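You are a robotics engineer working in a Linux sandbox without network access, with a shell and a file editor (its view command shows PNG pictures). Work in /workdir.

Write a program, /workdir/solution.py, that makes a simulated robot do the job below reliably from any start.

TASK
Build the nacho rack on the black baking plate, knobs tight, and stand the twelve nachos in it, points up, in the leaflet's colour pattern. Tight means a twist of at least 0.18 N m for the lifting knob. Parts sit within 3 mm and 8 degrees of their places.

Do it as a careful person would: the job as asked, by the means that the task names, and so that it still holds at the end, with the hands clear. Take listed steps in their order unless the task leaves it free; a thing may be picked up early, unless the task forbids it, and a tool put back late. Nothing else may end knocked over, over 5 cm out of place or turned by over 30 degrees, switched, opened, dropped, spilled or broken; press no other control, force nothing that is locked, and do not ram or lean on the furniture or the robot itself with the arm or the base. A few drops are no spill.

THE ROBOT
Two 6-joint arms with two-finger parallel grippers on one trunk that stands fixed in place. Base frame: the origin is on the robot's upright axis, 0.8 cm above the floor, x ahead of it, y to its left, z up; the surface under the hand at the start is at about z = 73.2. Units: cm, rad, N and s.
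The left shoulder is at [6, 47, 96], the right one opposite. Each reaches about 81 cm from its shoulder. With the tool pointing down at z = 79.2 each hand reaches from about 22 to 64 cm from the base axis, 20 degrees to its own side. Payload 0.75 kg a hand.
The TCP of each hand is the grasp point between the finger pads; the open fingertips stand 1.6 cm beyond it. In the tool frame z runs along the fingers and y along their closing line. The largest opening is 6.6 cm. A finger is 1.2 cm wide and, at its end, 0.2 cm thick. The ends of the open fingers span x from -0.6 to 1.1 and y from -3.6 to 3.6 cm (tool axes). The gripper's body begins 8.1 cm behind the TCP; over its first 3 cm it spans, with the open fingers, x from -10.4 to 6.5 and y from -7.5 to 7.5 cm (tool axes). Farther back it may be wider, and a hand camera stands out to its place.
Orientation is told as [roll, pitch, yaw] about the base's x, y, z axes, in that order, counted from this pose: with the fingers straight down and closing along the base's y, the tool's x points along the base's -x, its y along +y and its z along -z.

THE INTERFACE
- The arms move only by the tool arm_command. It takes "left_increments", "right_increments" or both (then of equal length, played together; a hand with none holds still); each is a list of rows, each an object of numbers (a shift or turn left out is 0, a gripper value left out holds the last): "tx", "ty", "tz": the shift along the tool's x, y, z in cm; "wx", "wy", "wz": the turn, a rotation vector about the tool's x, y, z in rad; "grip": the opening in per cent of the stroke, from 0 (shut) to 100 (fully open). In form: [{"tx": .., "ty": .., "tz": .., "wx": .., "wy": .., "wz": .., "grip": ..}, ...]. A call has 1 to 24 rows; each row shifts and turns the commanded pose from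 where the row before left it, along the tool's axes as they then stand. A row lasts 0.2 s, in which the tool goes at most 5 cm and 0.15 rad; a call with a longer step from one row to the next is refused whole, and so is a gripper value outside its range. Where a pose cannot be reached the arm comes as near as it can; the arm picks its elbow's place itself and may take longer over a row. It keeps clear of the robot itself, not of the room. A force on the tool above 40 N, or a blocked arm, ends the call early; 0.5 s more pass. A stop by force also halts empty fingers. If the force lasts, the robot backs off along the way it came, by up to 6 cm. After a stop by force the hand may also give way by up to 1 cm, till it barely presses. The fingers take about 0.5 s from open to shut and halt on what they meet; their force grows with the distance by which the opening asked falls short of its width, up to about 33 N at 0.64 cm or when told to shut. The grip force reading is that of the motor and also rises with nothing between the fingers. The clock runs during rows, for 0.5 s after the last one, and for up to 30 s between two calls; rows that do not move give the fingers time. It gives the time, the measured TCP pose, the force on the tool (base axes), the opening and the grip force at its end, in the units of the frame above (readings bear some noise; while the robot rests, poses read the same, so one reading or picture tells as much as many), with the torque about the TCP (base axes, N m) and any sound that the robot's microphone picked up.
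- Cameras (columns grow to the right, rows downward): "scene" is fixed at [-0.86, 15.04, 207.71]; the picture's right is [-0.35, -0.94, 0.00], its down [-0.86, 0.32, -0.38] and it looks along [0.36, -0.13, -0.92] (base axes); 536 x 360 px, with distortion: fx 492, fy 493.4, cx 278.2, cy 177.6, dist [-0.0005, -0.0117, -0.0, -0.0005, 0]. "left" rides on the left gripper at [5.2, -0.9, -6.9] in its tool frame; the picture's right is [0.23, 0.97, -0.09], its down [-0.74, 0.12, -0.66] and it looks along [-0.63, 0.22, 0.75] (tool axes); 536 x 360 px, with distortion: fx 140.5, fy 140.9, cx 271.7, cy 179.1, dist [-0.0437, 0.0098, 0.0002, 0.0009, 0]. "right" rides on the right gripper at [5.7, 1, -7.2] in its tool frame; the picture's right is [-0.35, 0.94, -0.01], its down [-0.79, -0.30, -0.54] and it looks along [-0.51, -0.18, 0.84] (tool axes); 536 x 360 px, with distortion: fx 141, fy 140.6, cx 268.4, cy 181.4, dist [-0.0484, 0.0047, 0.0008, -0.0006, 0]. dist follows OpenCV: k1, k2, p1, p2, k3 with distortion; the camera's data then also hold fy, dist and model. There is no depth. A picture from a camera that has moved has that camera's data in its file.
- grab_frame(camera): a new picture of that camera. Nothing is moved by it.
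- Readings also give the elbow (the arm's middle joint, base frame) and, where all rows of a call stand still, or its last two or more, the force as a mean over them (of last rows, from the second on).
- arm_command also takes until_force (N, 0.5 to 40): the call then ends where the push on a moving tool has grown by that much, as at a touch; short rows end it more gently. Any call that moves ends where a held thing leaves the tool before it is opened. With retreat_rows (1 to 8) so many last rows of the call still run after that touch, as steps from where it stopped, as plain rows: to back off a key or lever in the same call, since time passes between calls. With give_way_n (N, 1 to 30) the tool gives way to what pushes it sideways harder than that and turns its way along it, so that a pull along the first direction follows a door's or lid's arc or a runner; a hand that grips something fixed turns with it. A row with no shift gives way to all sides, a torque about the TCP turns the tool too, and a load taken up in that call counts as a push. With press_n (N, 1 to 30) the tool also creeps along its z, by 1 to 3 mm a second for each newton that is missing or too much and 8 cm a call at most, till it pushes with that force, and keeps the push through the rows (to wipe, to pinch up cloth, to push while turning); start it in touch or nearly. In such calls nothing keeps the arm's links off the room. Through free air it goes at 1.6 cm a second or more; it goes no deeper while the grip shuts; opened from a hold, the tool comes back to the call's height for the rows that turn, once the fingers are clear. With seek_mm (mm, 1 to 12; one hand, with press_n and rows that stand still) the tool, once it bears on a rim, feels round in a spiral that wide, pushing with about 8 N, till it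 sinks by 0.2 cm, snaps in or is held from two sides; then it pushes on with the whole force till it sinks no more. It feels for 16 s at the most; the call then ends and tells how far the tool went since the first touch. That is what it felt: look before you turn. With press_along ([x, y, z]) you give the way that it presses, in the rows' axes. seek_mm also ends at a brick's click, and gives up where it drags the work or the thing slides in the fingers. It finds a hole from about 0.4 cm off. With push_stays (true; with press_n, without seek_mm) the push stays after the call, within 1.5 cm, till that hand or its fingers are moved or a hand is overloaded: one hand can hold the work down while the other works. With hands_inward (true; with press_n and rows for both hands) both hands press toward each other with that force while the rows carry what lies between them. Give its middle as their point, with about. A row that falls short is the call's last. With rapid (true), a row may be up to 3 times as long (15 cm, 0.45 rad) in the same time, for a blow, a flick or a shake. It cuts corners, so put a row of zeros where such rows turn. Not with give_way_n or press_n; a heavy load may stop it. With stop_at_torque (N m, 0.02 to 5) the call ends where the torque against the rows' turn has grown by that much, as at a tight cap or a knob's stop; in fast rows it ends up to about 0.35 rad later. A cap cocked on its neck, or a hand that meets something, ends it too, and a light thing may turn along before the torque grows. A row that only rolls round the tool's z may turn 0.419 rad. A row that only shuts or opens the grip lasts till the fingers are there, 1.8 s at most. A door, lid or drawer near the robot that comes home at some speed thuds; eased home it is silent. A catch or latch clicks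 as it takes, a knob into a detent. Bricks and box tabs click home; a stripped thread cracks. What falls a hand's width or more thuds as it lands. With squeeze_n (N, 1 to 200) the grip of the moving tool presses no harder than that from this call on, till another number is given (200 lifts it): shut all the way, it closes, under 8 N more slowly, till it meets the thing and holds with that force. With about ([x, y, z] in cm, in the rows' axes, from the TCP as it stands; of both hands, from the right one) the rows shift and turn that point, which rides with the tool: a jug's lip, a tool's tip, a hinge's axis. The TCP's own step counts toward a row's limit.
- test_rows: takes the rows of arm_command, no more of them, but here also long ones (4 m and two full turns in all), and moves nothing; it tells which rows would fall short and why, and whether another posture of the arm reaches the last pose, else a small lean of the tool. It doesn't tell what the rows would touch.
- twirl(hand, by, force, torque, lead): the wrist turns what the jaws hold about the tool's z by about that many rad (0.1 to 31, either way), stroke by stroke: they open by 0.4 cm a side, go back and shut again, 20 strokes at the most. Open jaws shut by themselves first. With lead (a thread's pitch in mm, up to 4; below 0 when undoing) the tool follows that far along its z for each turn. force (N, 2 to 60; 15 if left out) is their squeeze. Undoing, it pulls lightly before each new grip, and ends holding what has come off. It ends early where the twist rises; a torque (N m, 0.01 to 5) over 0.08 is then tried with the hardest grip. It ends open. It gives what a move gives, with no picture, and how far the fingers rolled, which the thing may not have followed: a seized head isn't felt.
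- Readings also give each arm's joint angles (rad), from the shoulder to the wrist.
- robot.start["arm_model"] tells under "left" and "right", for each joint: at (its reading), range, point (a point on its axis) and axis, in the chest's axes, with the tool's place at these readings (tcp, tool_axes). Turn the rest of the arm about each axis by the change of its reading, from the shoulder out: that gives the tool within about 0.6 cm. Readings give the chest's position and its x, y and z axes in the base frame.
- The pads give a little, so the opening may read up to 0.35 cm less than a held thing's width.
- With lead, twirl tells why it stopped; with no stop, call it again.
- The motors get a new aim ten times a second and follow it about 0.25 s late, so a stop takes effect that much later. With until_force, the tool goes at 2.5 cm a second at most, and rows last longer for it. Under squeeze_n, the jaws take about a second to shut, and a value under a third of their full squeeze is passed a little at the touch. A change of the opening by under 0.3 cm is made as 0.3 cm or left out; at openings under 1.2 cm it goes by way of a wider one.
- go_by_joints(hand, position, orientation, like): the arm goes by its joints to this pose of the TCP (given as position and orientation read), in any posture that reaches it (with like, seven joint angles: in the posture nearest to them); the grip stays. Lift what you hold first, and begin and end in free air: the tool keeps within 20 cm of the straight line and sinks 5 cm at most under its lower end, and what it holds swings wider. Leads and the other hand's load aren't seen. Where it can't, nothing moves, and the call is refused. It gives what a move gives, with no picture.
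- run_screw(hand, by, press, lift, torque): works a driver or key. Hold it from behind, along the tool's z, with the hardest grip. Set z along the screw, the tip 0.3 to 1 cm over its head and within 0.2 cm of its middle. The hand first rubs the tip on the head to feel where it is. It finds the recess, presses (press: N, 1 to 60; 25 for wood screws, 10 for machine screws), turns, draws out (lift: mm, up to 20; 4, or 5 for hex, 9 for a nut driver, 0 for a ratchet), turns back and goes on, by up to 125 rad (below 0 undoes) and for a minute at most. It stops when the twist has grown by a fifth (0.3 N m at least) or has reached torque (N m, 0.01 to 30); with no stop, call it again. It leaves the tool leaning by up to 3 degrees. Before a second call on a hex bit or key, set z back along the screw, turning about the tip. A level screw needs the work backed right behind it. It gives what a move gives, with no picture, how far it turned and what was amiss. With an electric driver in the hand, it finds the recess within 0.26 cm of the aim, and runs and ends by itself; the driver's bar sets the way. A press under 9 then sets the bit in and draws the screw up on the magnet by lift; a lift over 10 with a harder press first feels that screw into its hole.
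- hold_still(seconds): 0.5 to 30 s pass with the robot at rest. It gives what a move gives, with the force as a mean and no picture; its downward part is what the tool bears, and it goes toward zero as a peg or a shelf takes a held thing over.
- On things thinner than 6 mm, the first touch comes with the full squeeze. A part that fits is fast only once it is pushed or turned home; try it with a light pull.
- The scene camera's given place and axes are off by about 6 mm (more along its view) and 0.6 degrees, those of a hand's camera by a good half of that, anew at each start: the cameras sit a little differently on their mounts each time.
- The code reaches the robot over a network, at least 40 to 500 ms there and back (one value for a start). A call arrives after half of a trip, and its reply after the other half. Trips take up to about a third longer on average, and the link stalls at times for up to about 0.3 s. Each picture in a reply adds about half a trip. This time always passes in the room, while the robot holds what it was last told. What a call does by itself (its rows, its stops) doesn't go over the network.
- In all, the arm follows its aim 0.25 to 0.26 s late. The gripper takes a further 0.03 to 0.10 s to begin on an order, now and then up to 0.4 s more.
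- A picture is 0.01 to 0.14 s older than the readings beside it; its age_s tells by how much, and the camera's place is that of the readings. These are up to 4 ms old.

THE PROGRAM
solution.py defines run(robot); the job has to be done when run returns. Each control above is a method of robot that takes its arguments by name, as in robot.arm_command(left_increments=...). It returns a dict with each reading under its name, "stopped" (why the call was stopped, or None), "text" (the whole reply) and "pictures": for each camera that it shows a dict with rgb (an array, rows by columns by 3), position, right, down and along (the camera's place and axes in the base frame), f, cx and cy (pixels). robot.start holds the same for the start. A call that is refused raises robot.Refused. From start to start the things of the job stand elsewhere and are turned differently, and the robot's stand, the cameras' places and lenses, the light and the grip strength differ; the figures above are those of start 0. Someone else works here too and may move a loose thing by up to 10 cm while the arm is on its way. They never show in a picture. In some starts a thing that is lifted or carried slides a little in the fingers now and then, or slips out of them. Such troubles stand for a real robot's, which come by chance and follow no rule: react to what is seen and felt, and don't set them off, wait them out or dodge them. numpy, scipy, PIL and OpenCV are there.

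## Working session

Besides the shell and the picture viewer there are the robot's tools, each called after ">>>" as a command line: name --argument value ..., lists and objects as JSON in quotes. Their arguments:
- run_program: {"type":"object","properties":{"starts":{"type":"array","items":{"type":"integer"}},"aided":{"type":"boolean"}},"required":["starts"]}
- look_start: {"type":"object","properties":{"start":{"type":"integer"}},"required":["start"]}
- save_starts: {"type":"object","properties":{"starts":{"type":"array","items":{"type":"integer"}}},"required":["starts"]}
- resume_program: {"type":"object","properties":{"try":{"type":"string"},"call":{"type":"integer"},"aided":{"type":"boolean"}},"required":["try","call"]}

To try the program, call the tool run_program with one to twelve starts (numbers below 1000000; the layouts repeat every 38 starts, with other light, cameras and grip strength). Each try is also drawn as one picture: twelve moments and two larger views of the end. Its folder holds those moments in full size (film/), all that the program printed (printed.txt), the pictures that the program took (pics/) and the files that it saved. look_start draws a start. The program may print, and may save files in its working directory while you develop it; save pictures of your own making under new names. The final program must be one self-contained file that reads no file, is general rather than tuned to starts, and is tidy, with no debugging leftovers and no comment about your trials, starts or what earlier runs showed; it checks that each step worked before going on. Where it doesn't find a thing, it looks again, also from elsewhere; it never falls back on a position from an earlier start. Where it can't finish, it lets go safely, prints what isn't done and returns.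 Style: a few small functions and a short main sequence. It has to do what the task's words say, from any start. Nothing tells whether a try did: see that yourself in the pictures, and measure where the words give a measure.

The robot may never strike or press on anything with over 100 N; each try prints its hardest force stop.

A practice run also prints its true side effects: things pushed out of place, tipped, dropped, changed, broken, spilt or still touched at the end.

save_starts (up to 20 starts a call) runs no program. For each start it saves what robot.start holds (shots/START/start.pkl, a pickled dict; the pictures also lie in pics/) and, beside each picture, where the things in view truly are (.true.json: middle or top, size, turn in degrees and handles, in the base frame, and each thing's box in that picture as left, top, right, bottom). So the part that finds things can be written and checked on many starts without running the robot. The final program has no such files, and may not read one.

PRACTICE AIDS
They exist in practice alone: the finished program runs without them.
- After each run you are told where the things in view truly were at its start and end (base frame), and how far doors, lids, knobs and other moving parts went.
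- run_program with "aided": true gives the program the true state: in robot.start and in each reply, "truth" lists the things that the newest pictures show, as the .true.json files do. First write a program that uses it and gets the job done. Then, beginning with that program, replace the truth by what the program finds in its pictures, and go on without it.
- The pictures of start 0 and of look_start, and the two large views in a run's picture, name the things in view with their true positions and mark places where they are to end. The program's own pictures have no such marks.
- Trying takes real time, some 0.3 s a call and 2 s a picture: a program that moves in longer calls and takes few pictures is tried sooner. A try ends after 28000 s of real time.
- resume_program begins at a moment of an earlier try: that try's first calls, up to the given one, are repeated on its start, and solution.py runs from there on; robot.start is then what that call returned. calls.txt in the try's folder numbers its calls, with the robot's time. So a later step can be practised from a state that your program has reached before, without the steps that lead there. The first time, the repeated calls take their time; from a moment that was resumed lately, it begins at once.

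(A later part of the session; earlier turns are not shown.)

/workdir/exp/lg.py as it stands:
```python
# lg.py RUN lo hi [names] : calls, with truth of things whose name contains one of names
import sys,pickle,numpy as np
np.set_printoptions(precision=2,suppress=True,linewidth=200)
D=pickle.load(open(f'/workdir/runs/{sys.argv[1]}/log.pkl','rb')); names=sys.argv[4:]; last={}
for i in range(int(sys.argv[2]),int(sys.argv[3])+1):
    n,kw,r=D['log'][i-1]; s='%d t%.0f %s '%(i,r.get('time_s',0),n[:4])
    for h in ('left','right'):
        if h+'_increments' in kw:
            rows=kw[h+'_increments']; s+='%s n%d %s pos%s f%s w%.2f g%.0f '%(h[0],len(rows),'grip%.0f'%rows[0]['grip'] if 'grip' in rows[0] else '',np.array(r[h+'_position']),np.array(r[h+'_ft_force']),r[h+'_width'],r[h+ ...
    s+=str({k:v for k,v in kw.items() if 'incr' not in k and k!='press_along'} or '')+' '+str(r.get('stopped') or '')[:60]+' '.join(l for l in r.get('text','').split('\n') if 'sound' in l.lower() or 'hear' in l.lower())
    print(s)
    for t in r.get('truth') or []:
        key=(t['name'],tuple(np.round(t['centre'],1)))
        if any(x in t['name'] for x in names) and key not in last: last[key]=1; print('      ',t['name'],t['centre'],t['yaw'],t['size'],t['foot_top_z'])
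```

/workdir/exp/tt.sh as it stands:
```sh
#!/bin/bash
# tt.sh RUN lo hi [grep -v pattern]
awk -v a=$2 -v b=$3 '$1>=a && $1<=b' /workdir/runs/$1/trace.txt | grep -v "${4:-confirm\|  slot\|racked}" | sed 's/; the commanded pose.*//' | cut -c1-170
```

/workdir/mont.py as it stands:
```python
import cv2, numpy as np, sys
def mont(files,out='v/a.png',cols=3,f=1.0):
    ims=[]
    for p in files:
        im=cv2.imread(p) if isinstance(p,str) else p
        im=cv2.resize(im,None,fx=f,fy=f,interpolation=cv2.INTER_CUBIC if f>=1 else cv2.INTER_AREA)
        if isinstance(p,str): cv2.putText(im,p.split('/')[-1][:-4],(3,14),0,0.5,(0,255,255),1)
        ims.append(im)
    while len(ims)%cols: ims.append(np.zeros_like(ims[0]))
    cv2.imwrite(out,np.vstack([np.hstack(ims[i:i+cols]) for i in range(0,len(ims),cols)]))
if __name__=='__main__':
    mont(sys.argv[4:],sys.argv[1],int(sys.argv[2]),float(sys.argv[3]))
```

```bash
cd /workdir && exp/tt.sh 021_start4 374 392; python exp/lg.py 021_start4 384 392 spinach | cut -c1-200; exp/tt.sh 021_start9 396 403;  python exp/lg.py 021_start9 396 403 | cut -c1-200;  exp/tt.sh 021_start1 248 255;  python exp/lg.py 021_start1 250 256 | cut -c1-200
```

```text
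374 t611   see red nacho None
374 t611   see board (37 0.41 0.96 9.57)
374 t611 left 0.00 [-0.00 0.00 0.00 0.00 0.00 -0.00]
374 t611 CARRY green nacho [38.29 14.76 74.45] to None left 4.41 [0.71 -1.71 1.39] [-0.00 1.00 0.00]
377 t625   see green nacho (75 0.97 0.88 0.62)
377 t625 close 4.11 0.36 [-0.35 0.08 0.00 -0.06 0.37 -0.19] [-1.50 0.70 1.60]
378 t626 close 2.72 0.03 [0.00 0.03 -0.00 -0.68 -0.02 -0.03] [0.90 0.20 2.40]
380 t627   see green nacho (73 0.95 0.86 0.75)
380 t627 close 1.17 0.14 [0.04 -0.13 0.00 -1.18 -0.32 -0.07] [-0.80 0.70 1.30]
381 t628 close 0.67 0.18 [0.08 -0.16 0.00 -1.33 -0.36 -0.06] [-1.20 0.90 1.60]
382 t629 close 0.34 0.11 [0.09 -0.05 0.00 -1.03 -0.26 -0.15] [-2.90 2.60 1.70]
383 t630 close 0.12 0.08 [0.06 -0.05 0.00 -1.03 -0.27 -0.14] [-1.50 1.90 2.20]
384 t631 close 0.09 0.18 [0.02 0.18 -0.00 -0.35 -0.03 -0.08] [0.60 -1.10 1.90]
385 t632 touch 1.92 [0.70 -0.30 1.90]
386 t633 touch 1.77 [-0.60 -0.20 1.80]
387 t634 touch 1.65 [0.90 0.50 2.90]
388 t634 touch 1.62 [-1.50 1.40 4.60]
389 t637 grip 4.44 [-0.02 0.00 -0.28 0.00 0.23 -0.00]
391 t644 !! stopped in row 13 (left hand): the held thing left the tool
391 t644 TROUBLE stopped in row 13 (left hand): the held thing left the tool
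384 t631 arm_ l n1  pos[39.66 15.98 76.52] f[ 0.6 -1.1  1.9] w6.24 g0  
       spinach nacho [50.2, 26.3, 77.2] -94.0 [5.4, 4.8, 0.3] [74.8, 79.6]
       spinach nacho [38.3, 16.3, 74.4] 89.0 [5.4, 4.8, 0.3] [74.3, 74.5]
       spinach nacho [71.8, -22.3, 77.2] -106.0 [5.4, 4.8, 0.3] [74.8, 79.6]
       spinach nacho [69.5, -29.7, 77.2] -106.0 [5.4, 4.8, 0.3] [74.8, 79.6]
385 t632 arm_ l n1  pos[39.7  15.95 76.48] f[ 0.7 -0.3  1.9] w6.24 g0  
386 t633 arm_ l n1  pos[39.68 15.99 76.33] f[-0.6 -0.2  1.8] w6.24 g0  
387 t634 arm_ l n1  pos[39.71 15.96 76.21] f[0.9 0.5 2.9] w6.24 g0  
388 t634 arm_ l n1  pos[39.71 15.96 76.18] f[-1.5  1.4  4.6] w6.24 g0  
389 t637 arm_ l n1 grip0 pos[39.73 15.87 76.15] f[-2.3  2.4  5. ] w4.44 g9 {'squeeze_n': 12} 
       spinach nacho [38.5, 16.0, 74.4] 89.0 [5.4, 4.8, 0.3] [74.3, 74.5]
390 t639 arm_ l n7  pos[39.6  15.94 80.04] f[ 0.6 -0.9 -3. ] w4.40 g10  
       spinach nacho [38.4, 16.1, 78.3] 88.0 [5.4, 4.8, 0.3] [78.2, 78.4]
391 t644 arm_ l n19  pos[36.36  4.89 91.94] f[-1.3  1.8 -0.5] w2.20 g0  stopped in row 13 (left hand): the held thing left the tool;
       spinach nacho [31.5, 5.9, 75.9] -167.0 [5.4, 4.8, 0.3] [74.3, 77.4]
392 t645 arm_ r n1 grip34 pos[ 33.76 -35.69  96.21] f[ 1.5 -0.3  0.6] w2.24 g0  
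396 t769 touch 1.76 [-2.10 1.80 0.80]
397 t770 touch 1.61 [-0.30 2.20 3.00]
398 t771 touch 1.60 [-2.20 2.80 3.80]
399 t772 touch 1.59 [-4.60 4.90 8.40]
400 t774 grip 4.48 [-0.03 -0.00 -0.32 -0.00 -0.06 0.00]
402 t782 !! stopped in row 23 (left hand): the held thing left the tool
402 t782 TROUBLE stopped in row 23 (left hand): the held thing left the tool
396 t769 arm_ l n1  pos[38.8   9.71 74.81] f[-2.1  1.8  0.8] w6.12 g0  
397 t770 arm_ l n1  pos[38.76  9.76 74.66] f[-0.3  2.2  3. ] w6.10 g0  
398 t771 arm_ l n1  pos[38.78  9.72 74.65] f[-2.2  2.8  3.8] w6.08 g0  
399 t772 arm_ l n1  pos[38.79  9.71 74.64] f[-4.6  4.9  8.4] w6.04 g0  
400 t774 arm_ l n1 grip0 pos[38.81  9.41 74.6 ] f[-2.3  3.4  4.8] w4.48 g10 {'squeeze_n': 12} 
401 t776 arm_ l n7  pos[38.74  9.42 78.47] f[-0.2 -0.5 -3.8] w4.46 g9  
402 t782 arm_ l n24  pos[37.85  3.74 89.19] f[-1.8  1.2 -0.1] w2.30 g0  stopped in row 23 (left hand): the held thing left the tool;heard: thud
403 t783 arm_ r n1 grip100 pos[ 33.89 -37.19  95.07] f[1.8 1.3 0.5] w6.59 g0  
248 t522 close 0.34 0.21 [-0.10 0.19 -0.00 -0.25 -0.30 -0.02] [-0.60 1.50 0.90]
249 t523 close 0.25 0.11 [0.01 0.11 -0.00 -0.36 -0.52 -0.01] [1.30 -0.90 0.80]
250 t524 close -0.17 0.17 [0.14 -0.09 0.00 -0.92 -0.89 -0.23] [-0.60 1.30 1.90]
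251 t525 touch 2.59 [-2.20 1.20 2.70]
252 t526 touch 2.62 [-3.10 4.50 5.60]
253 t528 grip 4.46 [0.04 0.00 -0.18 0.00 -0.28 -0.00]
250 t524 arm_ l n1  pos[46.24  1.66 77.55] f[-0.6  1.3  1.9] w6.08 g0  
251 t525 arm_ l n1  pos[46.3   1.56 77.54] f[-2.2  1.2  2.7] w6.12 g1  
252 t526 arm_ l n1  pos[46.33  1.45 77.57] f[-3.1  4.5  5.6] w6.12 g1  
253 t528 arm_ l n1 grip0 pos[46.47  1.37 77.57] f[-3.9  5.2  3.5] w4.46 g10 {'squeeze_n': 12} 
254 t531 arm_ l n7  pos[46.6   1.27 81.58] f[ 0.3 -0.8 -3.2] w4.46 g10  
255 t536 arm_ l n13  pos[35.9   1.31 93.52] f[-0.1 -0.3  2.1] w4.46 g10  
256 t0 grab {'camera': 'left'} 
```

```bash
cd /workdir && exp/tt.sh 021_start9 40 40 slot | head -24; exp/tt.sh 021_start9 211 211 slot | grep rail | head -12; exp/tt.sh 021_start9 407 411; RAW=1 CROP=0 F=1 C=3 python exp/rp.py 021_start9 5 7 9 169 231 233 253 257 410
```

```text
40 t54   confirm plate [48.91 13.94 75.36] [0.00 0.00 1.00] 0.97 374.87
40 t54   confirm board [53.76 -10.09 73.82] [0.00 0.00 1.00] 0.94 496.93
40 t54   confirm board [51.03 38.31 73.83] [0.00 0.00 1.00] 0.93 358.81
40 t54   confirm rail [31.00 -11.51 73.91] [0.00 0.00 1.00] 0.99 663.53
40 t54   confirm rail [60.73 16.75 73.91] [0.00 0.00 1.00] 0.32 784.47
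40 t54   confirm rail [61.80 11.30 73.91] [0.00 0.00 1.00] 0.00 0.00
40 t54   confirm rail [62.40 6.50 73.91] [0.00 0.00 1.00] 0.00 0.00
40 t54   confirm rail [63.71 -1.42 73.96] [0.00 0.00 1.00] 0.38 668.22
40 t54   confirm rail [36.18 3.70 73.91] [0.00 0.00 1.00] 1.00 786.89
40 t54   confirm rail [60.60 20.90 73.91] [0.00 0.00 1.00] 0.00 0.00
40 t54   confirm rail [27.82 16.73 73.91] [0.00 0.00 1.00] 0.99 428.99
40 t54   confirm rail [64.30 -5.52 73.92] [0.00 0.00 1.00] 0.31 696.91
40 t54   confirm rail [60.00 25.10 73.91] [0.00 0.00 1.00] 0.00 0.00
40 t54   confirm rail [30.91 23.33 73.91] [0.00 0.00 1.00] 0.99 595.41
40 t54   confirm bar [37.83 -18.19 73.52] [0.00 0.00 1.00] 0.99 458.97
40 t54   confirm bar [60.83 21.03 73.52] [0.00 0.00 1.00] 0.40 478.62
40 t54   confirm bar [64.77 -4.31 73.52] [0.00 0.00 1.00] 0.40 400.17
40 t54   confirm bar [18.00 43.40 73.52] [0.00 0.00 1.00] 0.00 0.00
40 t54   confirm bar [61.61 15.77 73.52] [0.00 0.00 1.00] 0.31 497.08
40 t54   confirm bar [63.90 1.70 73.52] [0.00 0.00 1.00] 0.00 0.00
40 t54   confirm bar [63.15 6.22 73.52] [0.00 0.00 1.00] 0.34 470.42
40 t54   confirm bar [62.83 9.50 73.51] [0.00 0.00 1.00] 0.32 493.50
40 t54   confirm bar [17.70 47.60 73.52] [0.00 0.00 1.00] 0.00 0.00
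40 t54   confirm bar [66.00 -9.10 73.52] [0.00 0.00 1.00] 0.00 0.00
211 t357   confirm rail [30.97 -11.38 73.98] [0.00 0.00 1.00] 0.99 636.78
211 t357   confirm rail [36.09 3.85 73.98] [0.00 0.00 1.00] 0.96 774.65
211 t357   confirm rail [27.70 16.85 73.98] [0.00 0.00 1.00] 0.99 479.91
211 t357   confirm rail [30.78 23.44 73.98] [0.00 0.00 1.00] 0.00 0.00
211 t357   confirm rail [60.38 16.97 73.98] [0.00 0.00 1.00] 0.27 774.06
211 t357   confirm rail [61.80 11.00 73.98] [0.00 0.00 1.00] 0.00 0.00
211 t357   confirm rail [62.00 6.46 73.98] [0.00 0.00 1.00] 0.33 727.56
211 t357   confirm rail [63.60 -1.00 73.98] [0.00 0.00 1.00] 0.00 0.00
211 t357   confirm rail [60.30 21.50 73.98] [0.00 0.00 1.00] 0.00 0.00
211 t357   confirm rail [64.07 -5.39 73.98] [0.00 0.00 1.00] 0.31 690.81
211 t357   confirm rail [60.00 25.70 73.98] [0.00 0.00 1.00] 0.00 0.00
211 t357   confirm rail [64.98 -9.27 73.98] [0.00 0.00 1.00] 0.29 746.31
407 t789 CARRY green nacho [37.62 -0.22 74.66] to None right 8.15 [0.54 -1.93 1.10] [0.25 0.87 0.43]
410 t796   see green nacho (77 1.00 0.05 0.76)
410 t796 TROUBLE the green nacho is not where it was
```

View /workdir/v/a.png

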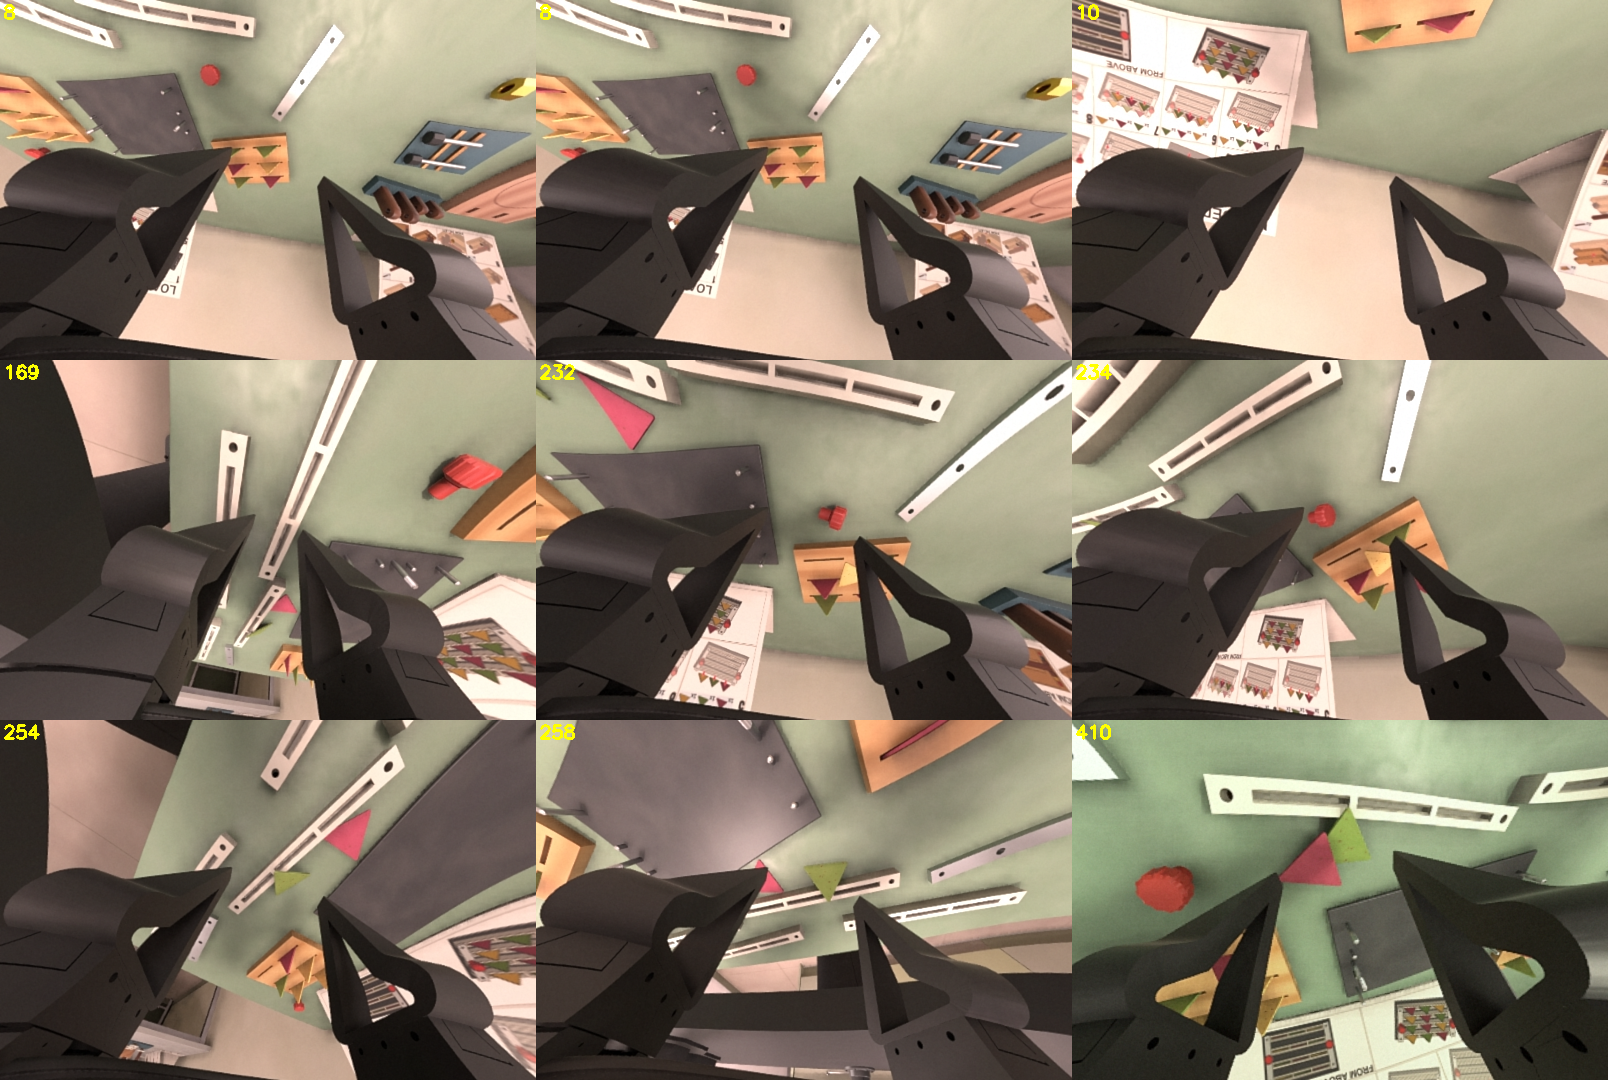

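```bash
cd /workdir && wc -l src/*.py exp/*.py
```

```text
    92 src/a_geometry.py
   175 src/b_shapes.py
   205 src/c_vision.py
   118 src/d_world.py
   174 src/e_arm.py
   115 src/f_scene.py
   132 src/g_find.py
   205 src/h_survey.py
   243 src/i_plan.py
   301 src/j_skills.py
   173 src/k_slide.py
   123 src/m_task.py
    25 exp/at.py
   137 exp/ba.py
    59 exp/base.py
    14 exp/cmp.py
    29 exp/dry.py
    17 exp/err.py
    27 exp/err2.py
    34 exp/fitfinger.py
    51 exp/fitparts.py
    25 exp/fitshape.py
    14 exp/fric.py
    20 exp/jj.py
    14 exp/lg.py
     3 exp/mkstate.py
    44 exp/mock.py
     6 exp/oor.py
    32 exp/ov.py
     8 exp/plot.py
    25 exp/rect.py
    49 exp/replay.py
    42 exp/rp.py
    22 exp/slips.py
     8 exp/states.py
    15 exp/sv.py
    28 exp/t_find.py
    14 exp/t_joint.py
    27 exp/t_track.py
    16 exp/tau.py
    37 exp/x_drop.py
     5 exp/x_job.py
    42 exp/x_main.py
    31 exp/x_noise.py
    20 exp/x_res.py
     8 exp/x_spy.py
    14 exp/x_state.py
    24 exp/x_survey.py
    19 exp/x_test.py
  3061 total
```

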